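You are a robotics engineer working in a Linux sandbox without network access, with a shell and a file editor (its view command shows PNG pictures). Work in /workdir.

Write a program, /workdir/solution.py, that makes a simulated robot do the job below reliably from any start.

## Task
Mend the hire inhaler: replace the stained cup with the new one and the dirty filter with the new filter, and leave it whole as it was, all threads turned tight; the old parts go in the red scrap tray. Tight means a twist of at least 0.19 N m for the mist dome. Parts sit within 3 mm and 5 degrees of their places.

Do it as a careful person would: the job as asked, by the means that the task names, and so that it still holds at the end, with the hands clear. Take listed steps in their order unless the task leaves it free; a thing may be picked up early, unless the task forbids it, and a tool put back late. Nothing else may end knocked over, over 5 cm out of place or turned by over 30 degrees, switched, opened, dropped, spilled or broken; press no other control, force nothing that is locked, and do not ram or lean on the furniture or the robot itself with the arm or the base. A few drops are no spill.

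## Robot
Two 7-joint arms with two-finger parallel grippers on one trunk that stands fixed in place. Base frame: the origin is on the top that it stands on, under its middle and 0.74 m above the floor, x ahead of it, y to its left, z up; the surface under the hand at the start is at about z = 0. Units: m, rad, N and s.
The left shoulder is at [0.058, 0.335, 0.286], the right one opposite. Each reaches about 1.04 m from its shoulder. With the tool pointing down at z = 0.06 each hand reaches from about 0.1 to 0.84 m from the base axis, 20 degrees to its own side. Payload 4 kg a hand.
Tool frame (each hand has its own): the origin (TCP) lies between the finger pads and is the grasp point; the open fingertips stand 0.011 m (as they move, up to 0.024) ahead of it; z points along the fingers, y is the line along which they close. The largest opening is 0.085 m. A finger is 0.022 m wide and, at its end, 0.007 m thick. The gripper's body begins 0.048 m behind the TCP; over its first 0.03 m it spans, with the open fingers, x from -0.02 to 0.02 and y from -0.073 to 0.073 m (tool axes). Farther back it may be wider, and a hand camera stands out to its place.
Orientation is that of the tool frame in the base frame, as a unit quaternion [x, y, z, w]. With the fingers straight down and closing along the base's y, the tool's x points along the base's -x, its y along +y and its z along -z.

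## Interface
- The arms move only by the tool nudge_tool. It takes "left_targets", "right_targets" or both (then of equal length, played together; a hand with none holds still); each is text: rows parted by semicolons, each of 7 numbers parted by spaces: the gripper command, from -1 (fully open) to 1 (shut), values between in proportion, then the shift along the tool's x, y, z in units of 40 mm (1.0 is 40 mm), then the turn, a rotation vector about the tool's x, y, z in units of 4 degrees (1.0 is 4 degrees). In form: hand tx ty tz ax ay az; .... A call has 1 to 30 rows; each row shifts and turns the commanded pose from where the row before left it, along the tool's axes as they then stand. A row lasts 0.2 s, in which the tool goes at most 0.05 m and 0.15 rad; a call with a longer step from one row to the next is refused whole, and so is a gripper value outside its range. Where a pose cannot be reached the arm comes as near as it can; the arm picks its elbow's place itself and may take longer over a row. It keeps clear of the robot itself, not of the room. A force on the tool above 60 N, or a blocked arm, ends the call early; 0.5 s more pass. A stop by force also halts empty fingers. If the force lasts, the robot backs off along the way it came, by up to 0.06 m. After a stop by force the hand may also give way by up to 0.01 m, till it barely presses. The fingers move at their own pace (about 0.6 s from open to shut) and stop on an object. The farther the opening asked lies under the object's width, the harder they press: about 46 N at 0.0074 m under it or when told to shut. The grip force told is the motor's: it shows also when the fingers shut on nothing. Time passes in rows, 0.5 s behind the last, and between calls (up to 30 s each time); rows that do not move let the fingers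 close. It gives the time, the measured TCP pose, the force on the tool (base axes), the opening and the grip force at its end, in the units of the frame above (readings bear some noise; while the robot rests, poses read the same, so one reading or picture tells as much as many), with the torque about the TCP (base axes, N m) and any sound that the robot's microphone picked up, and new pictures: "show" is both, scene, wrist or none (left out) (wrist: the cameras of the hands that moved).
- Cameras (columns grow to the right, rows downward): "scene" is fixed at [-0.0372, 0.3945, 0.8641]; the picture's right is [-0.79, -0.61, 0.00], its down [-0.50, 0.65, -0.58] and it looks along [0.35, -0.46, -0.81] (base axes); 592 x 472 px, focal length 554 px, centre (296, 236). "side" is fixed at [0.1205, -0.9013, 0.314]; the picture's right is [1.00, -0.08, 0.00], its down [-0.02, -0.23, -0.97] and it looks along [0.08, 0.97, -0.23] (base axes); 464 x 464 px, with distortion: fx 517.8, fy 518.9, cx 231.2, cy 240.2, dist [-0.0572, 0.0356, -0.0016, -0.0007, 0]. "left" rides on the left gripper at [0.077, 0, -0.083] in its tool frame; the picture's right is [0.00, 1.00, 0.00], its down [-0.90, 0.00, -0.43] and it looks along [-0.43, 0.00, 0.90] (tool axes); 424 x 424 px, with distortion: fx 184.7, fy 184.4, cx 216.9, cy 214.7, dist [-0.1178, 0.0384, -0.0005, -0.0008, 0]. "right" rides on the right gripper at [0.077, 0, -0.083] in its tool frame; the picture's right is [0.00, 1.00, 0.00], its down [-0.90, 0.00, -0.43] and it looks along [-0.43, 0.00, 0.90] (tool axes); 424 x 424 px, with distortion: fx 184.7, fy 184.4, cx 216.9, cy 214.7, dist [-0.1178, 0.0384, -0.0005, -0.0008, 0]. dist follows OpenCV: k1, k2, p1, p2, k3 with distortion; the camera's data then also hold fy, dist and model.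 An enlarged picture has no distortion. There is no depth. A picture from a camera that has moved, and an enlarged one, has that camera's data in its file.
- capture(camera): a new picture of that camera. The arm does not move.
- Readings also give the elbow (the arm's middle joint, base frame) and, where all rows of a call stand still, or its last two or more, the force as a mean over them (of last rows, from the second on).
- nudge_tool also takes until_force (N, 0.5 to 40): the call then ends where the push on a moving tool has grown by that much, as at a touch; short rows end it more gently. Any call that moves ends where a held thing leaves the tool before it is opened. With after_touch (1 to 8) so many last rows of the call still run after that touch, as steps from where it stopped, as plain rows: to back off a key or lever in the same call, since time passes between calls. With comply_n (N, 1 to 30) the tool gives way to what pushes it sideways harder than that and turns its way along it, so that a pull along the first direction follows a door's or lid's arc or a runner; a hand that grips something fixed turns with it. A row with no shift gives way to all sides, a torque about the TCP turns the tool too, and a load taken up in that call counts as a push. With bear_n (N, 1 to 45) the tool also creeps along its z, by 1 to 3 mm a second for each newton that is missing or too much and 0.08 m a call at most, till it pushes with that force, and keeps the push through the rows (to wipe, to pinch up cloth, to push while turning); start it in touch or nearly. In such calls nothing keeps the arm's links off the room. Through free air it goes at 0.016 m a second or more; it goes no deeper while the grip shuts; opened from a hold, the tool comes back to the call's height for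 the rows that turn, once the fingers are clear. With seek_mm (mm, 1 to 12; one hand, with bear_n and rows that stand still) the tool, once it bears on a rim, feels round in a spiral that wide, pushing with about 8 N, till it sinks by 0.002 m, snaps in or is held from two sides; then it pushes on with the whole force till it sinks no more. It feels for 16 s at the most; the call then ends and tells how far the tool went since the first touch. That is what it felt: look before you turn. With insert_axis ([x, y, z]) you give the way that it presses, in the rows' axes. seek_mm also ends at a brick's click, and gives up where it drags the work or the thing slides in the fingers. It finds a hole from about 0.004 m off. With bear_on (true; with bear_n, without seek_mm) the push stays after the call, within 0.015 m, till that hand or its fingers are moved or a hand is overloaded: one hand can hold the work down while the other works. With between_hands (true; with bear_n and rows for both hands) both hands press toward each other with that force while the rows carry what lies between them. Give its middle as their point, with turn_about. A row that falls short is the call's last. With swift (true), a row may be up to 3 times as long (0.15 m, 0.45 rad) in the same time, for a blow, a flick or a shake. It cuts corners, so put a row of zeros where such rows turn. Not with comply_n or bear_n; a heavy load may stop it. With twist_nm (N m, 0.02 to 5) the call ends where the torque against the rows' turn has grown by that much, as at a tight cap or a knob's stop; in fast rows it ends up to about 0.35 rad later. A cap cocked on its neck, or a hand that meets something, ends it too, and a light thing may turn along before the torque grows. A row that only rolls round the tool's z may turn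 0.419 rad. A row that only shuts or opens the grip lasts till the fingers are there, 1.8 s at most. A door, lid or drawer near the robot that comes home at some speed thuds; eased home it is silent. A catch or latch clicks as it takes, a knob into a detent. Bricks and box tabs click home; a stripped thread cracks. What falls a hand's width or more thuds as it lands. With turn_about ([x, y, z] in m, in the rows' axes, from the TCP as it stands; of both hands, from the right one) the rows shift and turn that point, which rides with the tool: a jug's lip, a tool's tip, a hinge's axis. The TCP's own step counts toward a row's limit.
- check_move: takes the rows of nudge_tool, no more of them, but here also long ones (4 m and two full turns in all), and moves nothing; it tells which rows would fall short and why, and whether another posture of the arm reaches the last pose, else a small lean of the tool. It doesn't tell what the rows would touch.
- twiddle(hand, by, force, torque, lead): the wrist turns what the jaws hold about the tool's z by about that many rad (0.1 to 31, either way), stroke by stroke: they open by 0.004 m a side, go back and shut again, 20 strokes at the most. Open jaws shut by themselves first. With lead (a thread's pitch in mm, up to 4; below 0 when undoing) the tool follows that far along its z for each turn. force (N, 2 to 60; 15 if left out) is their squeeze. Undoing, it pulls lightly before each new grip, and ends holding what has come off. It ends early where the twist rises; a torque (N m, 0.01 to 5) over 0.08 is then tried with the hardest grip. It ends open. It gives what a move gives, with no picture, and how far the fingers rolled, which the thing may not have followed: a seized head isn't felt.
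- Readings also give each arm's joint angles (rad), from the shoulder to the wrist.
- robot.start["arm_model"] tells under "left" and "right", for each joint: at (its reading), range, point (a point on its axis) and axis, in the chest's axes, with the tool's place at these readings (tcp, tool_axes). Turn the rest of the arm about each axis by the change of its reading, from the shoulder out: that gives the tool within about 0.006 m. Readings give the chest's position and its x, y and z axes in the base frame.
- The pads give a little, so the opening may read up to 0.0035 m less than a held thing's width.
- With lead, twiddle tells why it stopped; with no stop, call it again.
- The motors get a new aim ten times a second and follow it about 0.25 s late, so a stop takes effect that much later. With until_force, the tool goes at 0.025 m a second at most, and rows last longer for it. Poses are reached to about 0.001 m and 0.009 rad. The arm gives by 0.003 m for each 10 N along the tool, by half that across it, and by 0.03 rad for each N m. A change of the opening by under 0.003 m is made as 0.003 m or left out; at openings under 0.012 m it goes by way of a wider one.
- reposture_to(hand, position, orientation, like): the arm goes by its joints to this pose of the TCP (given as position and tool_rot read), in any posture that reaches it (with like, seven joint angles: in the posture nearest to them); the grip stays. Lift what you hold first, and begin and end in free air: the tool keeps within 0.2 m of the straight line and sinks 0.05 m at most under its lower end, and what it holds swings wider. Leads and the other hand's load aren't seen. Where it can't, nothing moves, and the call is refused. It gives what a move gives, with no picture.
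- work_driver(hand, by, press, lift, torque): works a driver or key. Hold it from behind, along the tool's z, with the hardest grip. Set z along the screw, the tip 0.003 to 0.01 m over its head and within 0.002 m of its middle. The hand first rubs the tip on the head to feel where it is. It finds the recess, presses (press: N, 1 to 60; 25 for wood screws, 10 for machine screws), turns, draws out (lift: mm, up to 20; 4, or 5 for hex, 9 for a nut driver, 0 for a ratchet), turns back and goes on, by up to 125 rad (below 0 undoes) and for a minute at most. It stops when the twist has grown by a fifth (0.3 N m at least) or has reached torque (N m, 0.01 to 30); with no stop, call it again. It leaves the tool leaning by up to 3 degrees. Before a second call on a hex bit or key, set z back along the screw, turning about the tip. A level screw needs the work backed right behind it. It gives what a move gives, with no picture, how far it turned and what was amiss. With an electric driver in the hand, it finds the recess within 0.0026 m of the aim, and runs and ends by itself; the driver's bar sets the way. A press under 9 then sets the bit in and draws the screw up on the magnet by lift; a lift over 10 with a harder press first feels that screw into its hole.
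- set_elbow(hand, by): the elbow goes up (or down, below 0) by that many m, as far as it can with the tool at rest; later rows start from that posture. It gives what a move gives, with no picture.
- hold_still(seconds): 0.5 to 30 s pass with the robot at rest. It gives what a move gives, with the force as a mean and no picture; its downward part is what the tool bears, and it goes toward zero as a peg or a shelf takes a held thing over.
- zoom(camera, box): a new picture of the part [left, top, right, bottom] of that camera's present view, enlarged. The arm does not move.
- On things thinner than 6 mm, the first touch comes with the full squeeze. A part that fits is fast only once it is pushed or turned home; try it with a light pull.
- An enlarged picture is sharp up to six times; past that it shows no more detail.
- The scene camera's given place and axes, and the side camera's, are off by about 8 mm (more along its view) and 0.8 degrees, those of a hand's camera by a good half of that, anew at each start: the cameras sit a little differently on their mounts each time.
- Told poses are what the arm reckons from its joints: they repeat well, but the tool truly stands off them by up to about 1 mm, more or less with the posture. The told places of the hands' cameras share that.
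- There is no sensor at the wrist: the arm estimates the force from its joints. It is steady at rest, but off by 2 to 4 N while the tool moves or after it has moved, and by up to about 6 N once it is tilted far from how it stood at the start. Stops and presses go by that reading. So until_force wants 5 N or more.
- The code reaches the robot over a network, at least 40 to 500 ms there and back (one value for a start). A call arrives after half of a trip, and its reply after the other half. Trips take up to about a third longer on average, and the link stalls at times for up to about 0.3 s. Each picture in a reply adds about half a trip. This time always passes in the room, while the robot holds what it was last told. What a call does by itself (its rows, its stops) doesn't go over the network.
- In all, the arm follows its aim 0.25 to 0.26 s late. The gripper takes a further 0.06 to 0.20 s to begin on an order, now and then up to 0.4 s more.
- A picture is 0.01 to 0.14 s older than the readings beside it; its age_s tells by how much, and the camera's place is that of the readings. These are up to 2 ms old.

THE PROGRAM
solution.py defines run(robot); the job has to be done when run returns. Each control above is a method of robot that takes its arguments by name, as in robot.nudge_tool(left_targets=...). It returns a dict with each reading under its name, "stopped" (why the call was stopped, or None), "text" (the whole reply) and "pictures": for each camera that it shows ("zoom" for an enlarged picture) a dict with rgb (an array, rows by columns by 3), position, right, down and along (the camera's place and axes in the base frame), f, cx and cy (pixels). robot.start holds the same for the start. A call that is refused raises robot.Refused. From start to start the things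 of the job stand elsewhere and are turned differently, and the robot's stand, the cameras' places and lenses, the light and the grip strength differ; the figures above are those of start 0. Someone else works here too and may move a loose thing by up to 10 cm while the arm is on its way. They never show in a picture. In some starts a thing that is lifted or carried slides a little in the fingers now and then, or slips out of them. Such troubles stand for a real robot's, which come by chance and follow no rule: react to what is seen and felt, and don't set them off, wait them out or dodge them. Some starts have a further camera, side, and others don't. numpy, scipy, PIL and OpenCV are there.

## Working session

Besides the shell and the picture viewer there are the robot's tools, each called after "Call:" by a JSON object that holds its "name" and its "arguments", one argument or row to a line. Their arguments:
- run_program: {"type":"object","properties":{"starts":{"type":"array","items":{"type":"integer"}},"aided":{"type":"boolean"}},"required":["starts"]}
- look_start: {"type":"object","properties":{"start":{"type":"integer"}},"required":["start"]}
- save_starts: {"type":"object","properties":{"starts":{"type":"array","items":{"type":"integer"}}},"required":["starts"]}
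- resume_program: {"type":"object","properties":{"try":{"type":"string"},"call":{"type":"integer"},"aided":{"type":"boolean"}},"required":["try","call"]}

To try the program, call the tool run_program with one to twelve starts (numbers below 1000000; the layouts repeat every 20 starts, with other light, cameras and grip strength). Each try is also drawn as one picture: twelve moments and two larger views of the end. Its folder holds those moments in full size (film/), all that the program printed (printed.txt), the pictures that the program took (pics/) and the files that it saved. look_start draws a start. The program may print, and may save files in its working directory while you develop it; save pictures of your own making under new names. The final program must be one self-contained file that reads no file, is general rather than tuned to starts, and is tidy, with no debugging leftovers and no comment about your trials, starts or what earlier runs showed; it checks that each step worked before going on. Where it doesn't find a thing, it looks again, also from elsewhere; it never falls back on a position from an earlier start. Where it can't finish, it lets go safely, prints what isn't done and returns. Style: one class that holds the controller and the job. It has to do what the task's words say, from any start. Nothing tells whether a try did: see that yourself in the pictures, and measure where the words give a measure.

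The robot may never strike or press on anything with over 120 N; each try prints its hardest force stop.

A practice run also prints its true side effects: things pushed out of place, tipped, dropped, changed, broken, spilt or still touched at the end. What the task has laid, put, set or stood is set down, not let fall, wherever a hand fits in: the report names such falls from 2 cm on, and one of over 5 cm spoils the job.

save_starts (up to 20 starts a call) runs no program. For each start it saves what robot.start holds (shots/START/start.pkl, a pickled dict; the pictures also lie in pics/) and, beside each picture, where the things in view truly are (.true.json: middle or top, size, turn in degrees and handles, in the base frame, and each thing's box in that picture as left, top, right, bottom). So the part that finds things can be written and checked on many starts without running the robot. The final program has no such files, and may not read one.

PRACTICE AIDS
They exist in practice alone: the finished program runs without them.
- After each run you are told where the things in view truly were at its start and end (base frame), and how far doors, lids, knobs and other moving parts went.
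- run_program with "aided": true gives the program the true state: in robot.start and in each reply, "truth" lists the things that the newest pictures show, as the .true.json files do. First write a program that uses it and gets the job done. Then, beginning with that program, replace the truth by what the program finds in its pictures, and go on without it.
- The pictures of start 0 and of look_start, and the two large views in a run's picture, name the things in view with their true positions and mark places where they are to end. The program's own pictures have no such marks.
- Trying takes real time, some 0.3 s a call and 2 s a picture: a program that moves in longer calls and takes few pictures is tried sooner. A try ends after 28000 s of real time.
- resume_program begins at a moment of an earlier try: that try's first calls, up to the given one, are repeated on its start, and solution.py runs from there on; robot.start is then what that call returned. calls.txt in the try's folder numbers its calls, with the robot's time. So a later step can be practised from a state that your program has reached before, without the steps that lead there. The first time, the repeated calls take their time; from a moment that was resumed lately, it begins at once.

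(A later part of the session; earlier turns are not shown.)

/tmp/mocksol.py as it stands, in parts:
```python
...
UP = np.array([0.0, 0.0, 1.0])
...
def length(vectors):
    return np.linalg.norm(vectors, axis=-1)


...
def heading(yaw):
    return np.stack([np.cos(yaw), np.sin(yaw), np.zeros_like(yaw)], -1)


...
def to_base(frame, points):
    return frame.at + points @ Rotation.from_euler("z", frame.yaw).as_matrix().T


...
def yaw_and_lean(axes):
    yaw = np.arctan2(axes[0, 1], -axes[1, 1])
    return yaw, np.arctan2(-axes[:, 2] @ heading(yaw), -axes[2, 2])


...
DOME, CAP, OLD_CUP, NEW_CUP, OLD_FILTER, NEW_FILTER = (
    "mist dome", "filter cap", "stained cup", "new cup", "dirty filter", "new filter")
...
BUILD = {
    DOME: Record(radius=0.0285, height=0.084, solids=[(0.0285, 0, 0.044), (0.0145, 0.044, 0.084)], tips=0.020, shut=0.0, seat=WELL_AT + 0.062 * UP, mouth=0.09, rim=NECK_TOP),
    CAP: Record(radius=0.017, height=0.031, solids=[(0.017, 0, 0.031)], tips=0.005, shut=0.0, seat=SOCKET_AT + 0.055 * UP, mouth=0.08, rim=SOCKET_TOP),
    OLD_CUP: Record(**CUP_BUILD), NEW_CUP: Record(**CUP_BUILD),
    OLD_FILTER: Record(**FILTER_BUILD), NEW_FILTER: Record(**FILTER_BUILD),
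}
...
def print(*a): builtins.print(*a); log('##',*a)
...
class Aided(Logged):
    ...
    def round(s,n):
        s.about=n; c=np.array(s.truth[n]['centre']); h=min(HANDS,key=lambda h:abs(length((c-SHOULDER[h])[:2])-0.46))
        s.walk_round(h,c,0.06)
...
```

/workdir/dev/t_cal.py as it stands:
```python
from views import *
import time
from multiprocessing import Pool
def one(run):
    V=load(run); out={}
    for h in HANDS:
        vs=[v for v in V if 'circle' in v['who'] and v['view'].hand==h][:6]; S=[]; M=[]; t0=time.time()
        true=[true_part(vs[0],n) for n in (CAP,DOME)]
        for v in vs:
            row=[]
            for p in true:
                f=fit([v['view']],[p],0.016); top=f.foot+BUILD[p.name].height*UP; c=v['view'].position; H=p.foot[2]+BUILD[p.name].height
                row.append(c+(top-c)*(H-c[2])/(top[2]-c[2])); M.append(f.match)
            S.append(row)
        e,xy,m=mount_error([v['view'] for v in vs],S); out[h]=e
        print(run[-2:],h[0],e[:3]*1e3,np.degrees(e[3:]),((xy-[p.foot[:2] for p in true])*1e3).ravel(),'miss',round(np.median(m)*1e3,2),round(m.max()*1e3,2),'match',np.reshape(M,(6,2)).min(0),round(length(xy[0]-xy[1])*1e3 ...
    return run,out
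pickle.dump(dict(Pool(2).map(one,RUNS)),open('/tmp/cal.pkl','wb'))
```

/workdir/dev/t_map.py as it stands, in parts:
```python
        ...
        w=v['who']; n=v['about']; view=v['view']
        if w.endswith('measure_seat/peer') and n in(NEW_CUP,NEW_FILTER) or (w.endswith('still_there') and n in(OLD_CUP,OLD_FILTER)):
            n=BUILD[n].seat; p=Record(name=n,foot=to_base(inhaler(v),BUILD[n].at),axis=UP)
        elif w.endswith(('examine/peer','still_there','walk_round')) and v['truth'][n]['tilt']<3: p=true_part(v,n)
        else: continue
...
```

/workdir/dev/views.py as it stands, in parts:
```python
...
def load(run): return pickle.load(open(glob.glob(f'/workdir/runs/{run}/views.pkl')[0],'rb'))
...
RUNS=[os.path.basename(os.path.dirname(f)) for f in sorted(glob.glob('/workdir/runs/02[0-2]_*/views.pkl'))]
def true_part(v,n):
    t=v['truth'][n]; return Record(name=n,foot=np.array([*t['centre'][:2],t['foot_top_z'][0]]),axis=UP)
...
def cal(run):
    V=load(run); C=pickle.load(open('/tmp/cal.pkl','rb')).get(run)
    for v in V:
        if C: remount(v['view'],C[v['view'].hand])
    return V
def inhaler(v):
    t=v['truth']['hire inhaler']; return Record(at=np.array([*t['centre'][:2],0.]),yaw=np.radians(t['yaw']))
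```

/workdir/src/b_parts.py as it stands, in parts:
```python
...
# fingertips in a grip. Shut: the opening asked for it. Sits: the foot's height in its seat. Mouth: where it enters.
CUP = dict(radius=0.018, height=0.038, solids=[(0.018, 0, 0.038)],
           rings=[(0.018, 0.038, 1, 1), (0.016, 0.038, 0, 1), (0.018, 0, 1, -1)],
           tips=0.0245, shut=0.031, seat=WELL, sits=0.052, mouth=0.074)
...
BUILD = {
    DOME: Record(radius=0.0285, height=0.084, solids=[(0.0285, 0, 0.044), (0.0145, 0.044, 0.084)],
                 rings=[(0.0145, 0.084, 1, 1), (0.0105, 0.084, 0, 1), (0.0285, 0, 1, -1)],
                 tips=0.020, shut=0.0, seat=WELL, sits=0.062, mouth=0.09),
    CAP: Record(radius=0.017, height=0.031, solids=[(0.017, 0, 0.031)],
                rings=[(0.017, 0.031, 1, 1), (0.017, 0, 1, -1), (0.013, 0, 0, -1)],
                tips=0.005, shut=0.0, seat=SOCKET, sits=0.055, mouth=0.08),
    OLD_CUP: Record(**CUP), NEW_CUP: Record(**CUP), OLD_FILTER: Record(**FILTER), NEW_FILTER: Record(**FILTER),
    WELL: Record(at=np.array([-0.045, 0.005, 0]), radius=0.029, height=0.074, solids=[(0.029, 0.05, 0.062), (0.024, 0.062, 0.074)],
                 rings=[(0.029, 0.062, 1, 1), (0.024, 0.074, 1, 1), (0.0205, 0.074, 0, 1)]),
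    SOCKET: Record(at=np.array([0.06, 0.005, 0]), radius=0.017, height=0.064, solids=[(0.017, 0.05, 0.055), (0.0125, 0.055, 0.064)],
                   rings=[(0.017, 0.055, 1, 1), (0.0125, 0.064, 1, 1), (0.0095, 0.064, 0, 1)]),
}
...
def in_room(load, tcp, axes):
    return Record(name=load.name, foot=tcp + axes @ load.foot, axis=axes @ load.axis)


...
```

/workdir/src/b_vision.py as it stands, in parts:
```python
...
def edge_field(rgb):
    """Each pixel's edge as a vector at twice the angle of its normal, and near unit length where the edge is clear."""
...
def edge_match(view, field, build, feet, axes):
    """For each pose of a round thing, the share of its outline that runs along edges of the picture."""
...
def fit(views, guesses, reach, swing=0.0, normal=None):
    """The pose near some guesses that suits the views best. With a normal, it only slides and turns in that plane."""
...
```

View /tmp/a.png

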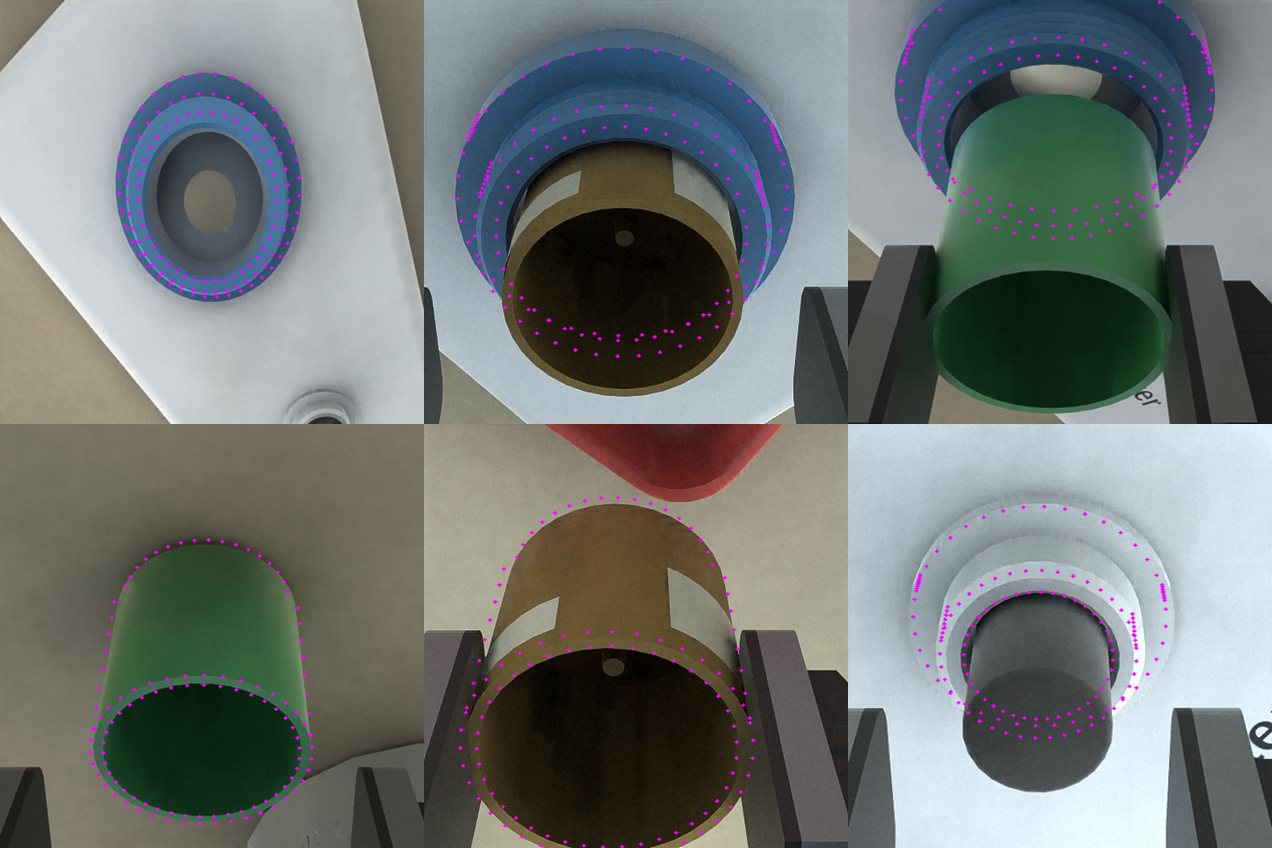

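```bash
cd /workdir/dev && cat > t_opt.py <<'E'
from views import *
from multiprocessing import Pool
for n in (NEW_CUP,OLD_CUP): BUILD[n].rings=[(0.0178,0.038,1,1),(0.0162,0.038,0,1),(0.0164,0,1,-1)]; BUILD[n].solids=[(0.0175,0,0.038)]
BUILD[WELL].rings=[(0.029,0.062,1,1),(0.029,0.05,1,0),(0.0235,0.074,1,1),(0.0185,0.070,0,1)]; BUILD[WELL].solids=[(0.029,0.05,0.062),(0.025,0.062,0.074)]
BUILD[SOCKET].rings=[(0.018,0.055,1,1),(0.0135,0.062,1,1),(0.012,0.064,1,1),(0.0093,0.063,0,1)]; BUILD[SOCKET].solids=[(0.018,0.05,0.055),(0.0135,0.055,0.064)]
BUILD[DOME].rings=[(0.0144,0.084,1,1),(0.0108,0.084,0,1),(0.013,0.045,1,0),(0.0285,0,1,-1),(0.0283,0.0176,1,0)]; BUILD[DOME].solids=[(0.0285,0,0.04),(0.013,0.045,0.08)]
D={}
for run in RUNS[2:10]:
    for v in cal(run):
        w=v['who']; n=v['about']; view=v['view']; ps=[]
        if w.endswith('measure_seat/peer') or (w.endswith('still_there') and n in(OLD_CUP,OLD_FILTER)):
            m=BUILD[n].seat; ps.append(Record(name=m,foot=to_base(inhaler(v),BUILD[m].at),axis=UP))
        if w.endswith(('examine/peer','still_there','walk_round')) and v['truth'][n]['tilt']<3: ps.append(true_part(v,n))
        if w.endswith('lift/measure_load'): ps.append(true_part(v,n))
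        for p in ps: D.setdefault(p.name,[]).append((view,p))
def one(n):
    b=BUILD[n]; L=D[n][:40]; F=[edge_field(v.rgb) for v,p in L]
    for it in range(2):
        P=[fit([v],[p],0.001,0,UP) for v,p in L]
        def sc(rings,solids): return np.mean([edge_match(v,f,Record(rings=rings,solids=solids),p.foot[None],p.axis[None])[0] for (v,_),f,p in zip(L,F,P)])
        g=np.arange(-4,5)*0.0002; out=[]
        for i,(r,h,s,e) in enumerate(b.rings):
            best=max((sc([(r+a,h+c,s,e)],[]),r+a,h+c) for a in g for c in 2*g[::2]); b.rings[i]=(*best[1:],s,e); out.append(np.round(np.array(best)*[1,1e3,1e3],2).tolist())
        for i,(r,l,h) in enumerate(b.solids):
            best=max((sc([],[(r+a,l,h)]),r+a) for a in g); b.solids[i]=(best[1],l,h); out.append(np.round(np.array(best)*[1,1e3],2).tolist())
    print(n,len(L),out,flush=True)
Pool(2).map(one,list(D),1)
E
OMP_NUM_THREADS=1 python3 t_opt.py
```

```text
stained cup 32 [[1.69, 17.8, 38.0], [1.86, 16.2, 38.0], [0.24, 17.6, -2.4], [0.63, 17.7]]
mist dome 40 [[1.29, 14.4, 84.0], [1.49, 10.8, 84.8], [0.85, 12.8, 45.0], [0.8, 28.7, 2.4], [0.8, 27.9, 16.0], [0.68, 27.7], [0.61, 12.8]]
cup's well 25 [[1.66, 29.8, 62.8], [0.4, 29.6, 51.6], [1.12, 23.9, 75.6], [1.36, 18.5, 73.2], [0.54, 29.8], [0.42, 24.4]]
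filter cap 40 [[1.45, 16.8, 31.0], [0.86, 16.8, 1.6], [0.0, 14.6, 3.2], [0.81, 17.0]]
new cup 40 [[1.6, 17.8, 38.0], [1.86, 16.2, 38.0], [1.08, 17.6, 3.2], [1.01, 17.7]]
dirty filter 32 [[1.23, 8.5, 28.0], [0.67, 8.5, 0.0], [1.03, 8.5]]
filter's socket 22 [[0.61, 18.8, 56.6], [1.0, 13.5, 62.0], [0.93, 12.0, 64.0], [1.18, 10.1, 64.6], [0.41, 18.0], [0.53, 13.5]]
new filter 40 [[1.05, 8.5, 28.0], [0.8, 8.3, 0.0], [1.03, 8.7]]
```

```bash
cd /workdir && python3 - <<'E'
p='src/b_parts.py'; s=open(p).read()
s=s.replace("solids=[(0.018, 0, 0.038)]","solids=[(0.0177, 0, 0.038)]").replace("rings=[(0.018, 0.038, 1, 1), (0.016, 0.038, 0, 1), (0.018, 0, 1, -1)]","rings=[(0.0178, 0.038, 1, 1), (0.0162, 0.038, 0, 1), (0.0174, 0.0025, 1, -1)]")
s=s.replace("solids=[(0.0285, 0, 0.044), (0.0145, 0.044, 0.084)]","solids=[(0.028, 0, 0.044), (0.0129, 0.044, 0.084)]").replace("rings=[(0.0145, 0.084, 1, 1), (0.0105, 0.084, 0, 1), (0.0285, 0, 1, -1)]","rings=[(0.0144, 0.084, 1, 1), (0.0108, 0.0845, 0, 1), (0.0128, 0.045, 1, 0), (0.028, 0.016, 1, 0), (0.0285, 0.001, 1, -1)]")
s=s.replace("rings=[(0.017, 0.031, 1, 1), (0.017, 0, 1, -1), (0.013, 0, 0, -1)]","rings=[(0.0168, 0.031, 1, 1), (0.0168, 0.001, 1, -1), (0.014, 0, 0, -1)]")
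s=s.replace("radius=0.029, height=0.074, solids=[(0.029, 0.05, 0.062), (0.024, 0.062, 0.074)]","radius=0.03, height=0.074, solids=[(0.0298, 0.05, 0.062), (0.0245, 0.062, 0.074)]").replace("rings=[(0.029, 0.062, 1, 1), (0.024, 0.074, 1, 1), (0.0205, 0.074, 0, 1)]","rings=[(0.0298, 0.0625, 1, 1), (0.024, 0.075, 1, 1), (0.0187, 0.072, 0, 1)]")
s=s.replace("radius=0.017, height=0.064, solids=[(0.017, 0.05, 0.055), (0.0125, 0.055, 0.064)]","radius=0.019, height=0.064, solids=[(0.0188, 0.05, 0.055), (0.0135, 0.055, 0.064)]").replace("rings=[(0.017, 0.055, 1, 1), (0.0125, 0.064, 1, 1), (0.0095, 0.064, 0, 1)]","rings=[(0.019, 0.055, 1, 1), (0.0135, 0.062, 1, 1), (0.012, 0.064, 1, 1), (0.0101, 0.064, 0, 1)]")
open(p,'w').write(s)
E
cd dev; export OMP_NUM_THREADS=1; python3 t_cal.py | awk '{print $1,$2,$(NF-7),$(NF-6),$(NF-5),$(NF-4),$(NF-3),$(NF-2),$(NF-1)}' | paste - - - | cut -c1-200; cat > t_fit.py <<'E'
from views import *
from multiprocessing import Pool
def one(run):
    out=[]
    for i,v in enumerate(cal(run)):
        w=v['who']; n=v['about']; view=v['view']
        if w.endswith('measure_seat/peer'):
            m=BUILD[n].seat; p=Record(name=m,foot=to_base(inhaler(v),BUILD[m].at),axis=UP); f=fit([view],[p],0.012,0,UP)
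            out.append((('seat',n),run[-2:],i,(f.foot-p.foot)*1e3,f.match))
        if w.endswith(('examine/peer','still_there')) and v['truth'][n]['tilt']<3:
            p=true_part(v,n); g=v['parts'][n]; f=fit([view],[Record(name=n,foot=np.append(g.foot[:2],p.foot[2]),axis=UP)],0.012,0,UP)
            out.append(((w.split('/')[-1][:5],n) if length((g.foot-p.foot)[:2])<0.01 else ('gone',n),run[-2:],i,(f.foot-p.foot)*1e3,f.match))
        if w.endswith('measure_load'):
            g=in_room(view.load,view.tcp,view.tool); f=fit([view],[g],0.008,0.2,view.tool[:,1]); t=v['truth'][n]
            c=f.foot+(0.028 if n==DOME else BUILD[n].height/2)*f.axis; d=(c-t['centre'])@view.tool*1e3; d[1]=np.degrees(f.axis@heading(yaw_and_lean(view.tool)[0]))
            out.append((('hand',n),run[-2:],i,d,f.match))
    return out
R=sum(Pool(2).map(one,RUNS,1),[]); pickle.dump(R,open('/tmp/fit.pkl','wb'))
for k in sorted({r[0] for r in R}):
    L=[r for r in R if r[0]==k]; E=np.array([r[3] for r in L]); M=np.array([r[4] for r in L]); w=L[length(E).argmax()]
    print(k,len(L),'mean',E.mean(0),'sd',E.std(0),'match',np.percentile(M,[0,10,50]),'worst',w[1:3],w[3])
E
time python3 t_fit.py
```

```text
21 l miss 0.24 0.35 match [1.59 1.41] 104.1	41 l miss 0.17 0.46 match [1.6 1.35] 104.7	21 r miss 0.19 0.36 match [1.55 1.05] 104.1
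41 r miss 0.21 0.42 match [1.58 1.25] 104.3	23 l miss 0.17 0.42 match [1.58 1.31] 104.0	43 l miss 0.19 0.41 match [1.56 1.17] 104.9
43 r 0.16 0.36 match [1.58 1.3 ] 104.2	23 r miss 0.24 0.41 match [1.58 1.29] 104.2	29 l miss 0.13 0.34 match [1.62 1.39] 104.7
50 l miss 0.18 0.39 match [1.53 1.28] 104.9	29 r miss 0.15 0.42 match [1.59 0.96] 104.5	50 r miss 0.15 0.48 match [1.57 1.03] 104.7
60 l miss 0.17 0.33 match [1.57 1.29] 104.1	64 l miss 0.17 0.56 match [1.51 1.26] 104.4	60 r 0.26 0.42 match [1.56 1.1 ] 104.6
64 r 0.2 0.53 match [1.56 1.1 ] 103.7	62 l miss 0.24 0.43 match [1.55 1.26] 104.3	65 l miss 0.16 0.3 match [1.57 1.39] 104.3
62 r 0.31 1.0 match [1.56 0.9 ] 106.3	65 r miss 0.14 0.49 match [1.57 0.97] 104.4	66 l 0.17 0.38 match [1.53 1.3 ] 104.2
63 l miss 0.15 0.35 match [1.59 1.28] 104.7	66 r miss 0.12 0.37 match [1.59 1.09] 104.4	63 r miss 0.2 0.45 match [1.57 1.33] 104.3
68 l miss 0.12 0.39 match [1.58 1.36] 104.8	73 l 0.18 0.3 match [1.61 1.4 ] 104.8	73 r miss 0.15 0.28 match [1.58 1.01] 104.7
68 r miss 0.1 0.21 match [1.55 1.11] 104.7	75 l miss 0.14 0.51 match [1.58 1.37] 104.2	71 l miss 0.14 0.33 match [1.54 1.28] 104.3
75 r miss 0.17 0.3 match [1.6 1.03] 104.6	71 r miss 0.17 0.57 match [1.57 1.09] 104.1	78 l miss 0.17 0.46 match [1.52 1.23] 104.4
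72 l miss 0.22 0.4 match [1.55 1.35] 104.8	78 r miss 0.24 0.5 match [1.57 1.01] 104.1	72 r miss 0.19 0.31 match [1.55 1.15] 104.1
('gone', 'filter cap') 2 mean [-38.33 -74.22   0.  ] sd [14.72 18.07  0.  ] match [0.06 0.07 0.09] worst ('72', 70) [-53.05 -92.28   0.  ]
('gone', 'new cup') 1 mean [96.58 -9.41  0.  ] sd [0. 0. 0.] match [0.08 0.08 0.08] worst ('78', 42) [96.58 -9.41  0.  ]
('gone', 'new filter') 1 mean [-66.65 -55.53   0.  ] sd [0. 0. 0.] match [0.05 0.05 0.05] worst ('62', 71) [-66.65 -55.53   0.  ]
('hand', 'dirty filter') 30 mean [-10.49   5.58  10.03] sd [3.27 8.61 4.23] match [0.38 0.52 0.65] worst ('60', 60) [-4.25 26.06  8.07]
('hand', 'filter cap') 74 mean [-0.21 -0.07  1.12] sd [0.76 2.21 0.85] match [0.92 1.04 1.19] worst ('65', 41) [-1.27 -5.95  2.77]
('hand', 'mist dome') 85 mean [-2.24 -4.7   5.24] sd [1.82 4.95 3.82] match [0.78 0.84 0.95] worst ('65', 54) [ -5.38 -19.62   9.29]
('hand', 'new cup') 54 mean [-0.89  0.86  0.32] sd [0.93 3.39 1.15] match [1.01 1.16 1.42] worst ('78', 55) [-1.5  25.01 -3.3 ]
('hand', 'new filter') 44 mean [-8.63 -0.91  9.23] sd [3.3  4.94 4.02] match [0.38 0.46 0.65] worst ('64', 76) [ -3.65 -23.16   7.09]
('hand', 'stained cup') 37 mean [-0.76  9.76 -1.35] sd [ 1.27 12.01  3.11] match [1.02 1.15 1.25] worst ('41', 27) [-1.9  27.65 -0.91]
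('peer', 'dirty filter') 30 mean [0.24 0.11 0.  ] sd [0.63 0.87 0.  ] match [1.28 1.34 1.57] worst ('63', 58) [1.97 0.41 0.  ]
('peer', 'filter cap') 50 mean [-0.27  0.04  0.  ] sd [0.46 0.84 0.  ] match [1.78 1.82 1.88] worst ('21', 41) [0.31 1.84 0.  ]
('peer', 'mist dome') 56 mean [ 0.08 -0.17  0.  ] sd [0.5  0.76 0.  ] match [1.39 1.7  1.78] worst ('71', 49) [-0.46 -1.88  0.  ]
('peer', 'new cup') 34 mean [-0.14 -0.27 -0.  ] sd [0.51 0.74 0.  ] match [1.64 1.67 1.78] worst ('60', 42) [ 1.42 -1.43  0.  ]
('peer', 'new filter') 29 mean [-0.11 -0.29  0.  ] sd [0.5  0.57 0.  ] match [1.12 1.26 1.45] worst ('71', 71) [-0.73 -1.37  0.  ]
('peer', 'stained cup') 37 mean [-0.19  0.16 -0.  ] sd [0.57 0.82 0.  ] match [1.73 1.79 1.87] worst ('71', 31) [ 0.43 -1.76 -0.  ]
('seat', 'filter cap') 13 mean [-0.07 -0.25  0.  ] sd [0.5  0.88 0.  ] match [0.94 0.95 1.01] worst ('71', 75) [-0.84 -1.78  0.  ]
('seat', 'mist dome') 16 mean [-0.22 -0.55  0.  ] sd [0.52 0.83 0.  ] match [1.36 1.47 1.52] worst ('71', 52) [-0.77 -1.8   0.  ]
('seat', 'new cup') 18 mean [-0.22 -0.28  0.  ] sd [0.51 0.86 0.  ] match [1.48 1.58 1.66] worst ('71', 45) [-0.59 -1.97  0.  ]
('seat', 'new filter') 15 mean [-0.06 -0.16  0.  ] sd [0.59 0.94 0.  ] match [0.86 0.93 1.  ] worst ('71', 68) [-1.08 -1.7   0.  ]
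('still', 'dirty filter') 15 mean [0.15 0.08 0.  ] sd [0.44 0.36 0.  ] match [1.08 1.09 1.24] worst ('72', 57) [1.2  0.32 0.  ]
('still', 'filter cap') 36 mean [ 0.29 -0.47  0.  ] sd [0.48 0.58 0.  ] match [1.21 1.35 1.42] worst ('72', 38) [ 0.52 -1.53  0.  ]
('still', 'mist dome') 41 mean [0.11 0.01 0.  ] sd [0.38 0.46 0.  ] match [1.17 1.27 1.39] worst ('68', 27) [ 0.48 -0.86  0.  ]
('still', 'new cup') 18 mean [-0.12 -0.19 -0.  ] sd [0.5  0.58 0.  ] match [1.28 1.53 1.64] worst ('71', 43) [-0.59 -1.51  0.  ]
('still', 'new filter') 15 mean [-0.13 -0.15  0.  ] sd [0.46 0.38 0.  ] match [0.94 0.96 1.01] worst ('62', 73) [-1.43 -0.01  0.  ]
('still', 'stained cup') 19 mean [-0.14  0.17 -0.  ] sd [0.6  0.66 0.  ] match [1.42 1.44 1.51] worst ('62', 36) [-0.89  1.08 -0.  ]
real	1m41.328s
user	3m5.347s
sys	0m11.242s
```

```bash
cd /workdir/dev && cat > t.py <<'E'
from views import *
for run in RUNS:
    last=None
    for i,v in enumerate(load(run)):
        w=v['view']
        if v['who'].endswith('measure_load'):
            n=v['about']; t=v['truth'][n]; d=(np.array(t['centre'])-w.tcp)@w.tool*1e3
            if 'lift' not in v['who'] and last is not None and (length((d-last)[::2])>1.7 or t['tilt']>1): print(run[-2:],i,n,d-last,t['tilt'],round(np.degrees(yaw_and_lean(w.tool)[1])),w.opening)
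            last=d
R=pickle.load(open('/tmp/fit.pkl','rb'))
for run in RUNS[6:14]:
    V=load(run)
    for kind in('peer','seat','still'):
        print(run[-2:],kind,' '.join(V[r[2]]['view'].hand[0]+str((r[3]@V[r[2]]['view'].tool)[:2].round(1)) for r in R if r[1]==run[-2:] and r[0][0]==kind))
E
python3 t.py
```

```text
41 40 new cup [ 1.68 -0.01 -0.45] 1 15 0.0348
43 35 filter cap [-1.54 -0.68 -1.86] 0 15 0.0335
43 40 new cup [ 0.17  0.77 -5.3 ] 0 0 0.0343
43 60 new filter [ 0.54 -0.11  1.93] 0 15 0.0133
60 30 mist dome [ 0.26 -0.26  1.4 ] 2 0 0.056
60 68 new filter [-0.12  0.18  2.  ] 0 0 0.0131
62 51 new cup [ 0.59  0.29 -5.  ] 1 0 0.0343
63 62 dirty filter [-1.61 -1.32 -0.75] 0 5 0.0132
66 42 stained cup [-0.46  0.32 -0.31] 2 0 0.0352
71 53 mist dome [-1.08 -0.19  1.79] 0 0 0.0556
71 54 mist dome [ 0.23 -0.1  -2.09] 0 0 0.0556
60 peer r[ 0.2 -0.3] l[-0.9 -0.4] l[ 0.  -0.5] r[0.4 1.1] r[-0.9  1.8] r[-0.7  0.6] r[-0.   0.9] r[-0.5  1.1] r[0.5 0.1] l[-0.7 -0.2] l[-1.4 -0.9] r[-0.9  1.3] r[-0.3  0.8] r[-0.8  0.4] r[-0.8  0.7]
60 seat r[-0.8  1.3] r[-0.9  1.1] r[-0.2  1.2] r[-0.6  0.8]
60 still r[ 0.3 -0.7] l[-0.6 -0.6] r[1.  0.5] r[-0.8  1.3] r[0.1 0.6] r[0.  0.5] l[-0.1 -0.1] r[-1.   0.7] r[0.2 0. ]
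62 peer r[0.9 0.6] l[-1.2 -0. ] l[-0.9 -0.8] r[1.  0.4] r[ 1.  -0.8] r[ 0.8 -0.3] r[ 0.6 -0.7] r[ 1.3 -0.6] r[ 0.5 -0. ] l[-1.  -0.1] l[-1.1 -0.5] l[-1.4 -0.2]
62 seat r[ 1.1 -0.7] r[ 1.3 -0.6] r[ 1.2 -0.1] l[-1.1 -0.7]
62 still r[0.2 0.7] l[-1.4 -0. ] r[0.8 0.6] r[-0.5 -0.6] r[ 0.4 -0.5] r[ 0.5 -0.6] l[-0.5 -0.1] l[-1.4 -0.2]
63 peer r[-0.6 -0.2] l[ 0.1 -0.7] l[-0.8 -0.5] r[-0.3  0.4] r[-0.6 -0.3] r[-0.2 -0.3] r[-0.9  0.4] r[-0.3 -0.2] r[-0.2 -0.6] l[ 0.3 -2. ] l[0.5 1. ] r[-0.   0.2] r[-0.1 -0.7] r[-0.2 -0.5] r[-0.1  0.2]
63 seat r[-0.   0.4] r[-0.5  0.3] r[-0.1  0.1] r[0.  0.1]
63 still r[ 0.2 -0.7] l[-0.1 -0.3] r[0.7 0.2] r[-0.2 -0.4] r[-0.5 -0. ] r[ 0.5 -0.3] l[ 0.2 -0.5] r[0.1 0.2] r[ 0.3 -0.8]
64 peer r[-1.6  0.2] r[-1.5  0.1] r[-0.5  0.5] r[-1.4  1.1] r[-0.8  0.3] r[-0.9  0.2] r[-0.8  0.4] r[-1.   1.3] r[0.1 0.4] r[-1.3  0.6] r[-0.3  1.4] r[-0.6  0.9] r[-0.5  0.3] r[-0.8  0.8] r[-0.7  0.5] r[-0.8  0.8]
64 seat r[-0.7  0.7] r[-0.8  1. ] r[-0.8  0.3] r[-0.8  0.1]
64 still r[-0.8 -0.2] r[-0.3  0. ] r[0.2 0. ] r[ 1.1 -0.1] r[-0.6 -0.1] r[0.1 0.5] r[ 0.7 -0.2] r[0.6 0.5] r[ 0.2 -0.1] r[ 0.7 -0. ]
65 peer r[-0.9  0.5] l[-0.8 -0.6] l[-0.3  0.2] r[-0.5  1. ] r[-0.7 -0. ] r[-0.7  0.6] r[0.  0.3] r[-0.6  0.7] r[-0.1  0.9] l[-0.6 -0.2] l[-0.5 -0.3] r[-0.2  0.2] r[-1.   0.2] r[-0.8  0.4] r[-1.  -0.2]
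65 seat r[-0.5  0.4] r[-0.2  0.1] r[-0.   0.5] r[-0.   0.2]
65 still r[-0.4  0.3] l[-0.7 -0.3] r[0.8 0.5] r[-0.5 -0.4] r[ 0.2 -0.1] r[-0.1  0.3] l[-0.1  0.1] r[-0.2 -0.5] r[0.5 0.2]
66 peer l[-0.6  0.3] l[-0.9 -0.7] l[-0.6 -1.5] l[ 0.4 -1.2] r[-0.1  0.5] r[-0.9 -0.6] r[-0.3 -0.4] r[-0.4  0.1] r[-0.2 -0.7] l[-0.9 -1.2] l[-0.6 -1.5] l[-0.4 -0.7] l[-0.2 -1. ] l[-0.8 -1. ] l[-1.  -0.7]
66 seat r[-0.6 -0.2] r[-0.5 -0.3] l[-0.6 -1.6] l[-0.7 -1.8]
66 still l[-0.2  0.7] l[-0.3 -0.5] l[-0.3 -1.3] r[0.6 0.7] r[-0.9 -0.5] r[-0.   0.4] l[-0.  -0.3] l[ 0.3 -0.1] l[ 0.8 -0.8]
68 peer r[ 0.6 -0.2] r[-1.1 -0.1] r[-0.8  0.3] r[0.2 0.3] l[-0.  -0.2] l[ 0.5 -0. ] r[-0.6  0.3] r[-0.9 -0.4] r[-0.3  0.7] r[-1.  -0.4] r[-0.1  0.3] r[-0.5  0.4] r[-0.7  0.1] r[-0.6  0.7]
68 seat l[-0.2 -0. ] r[-0.9  0.6] r[-1.2 -0. ] r[-1.2  0. ]
68 still r[ 0.8 -0.5] r[-1.3 -0.3] r[1.  0.1] l[-0.4  0.4] r[-0.5 -0. ] r[-0.4  0.3] r[0.2 0.3] r[-0.  -0.1]
71 peer r[0.2 0.3] r[-1.3  1.2] r[-0.5  1.2] r[-0.7  1.5] r[-1.8 -0.3] r[-1.2  0.1] r[-1.9  0.2] r[-1.2 -0.5] r[-1.8  0.6] r[-1.5  0. ] r[-0.  -0.6] r[-1.5  0.3] r[-1.4  0.9] r[-1.7  0.3]
71 seat r[-2.   0.5] r[-1.9  0.2] r[-1.9  0.1] r[-2.   0.3] r[-1.9  0.5]
71 still r[0.9 0.3] r[-0.8  0.8] r[0.5 1. ] r[-1.6 -0.3] r[-1.  -0.2] r[-0.5  0.1] r[ 0.1 -0.5] r[-0.1  0.9]
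```

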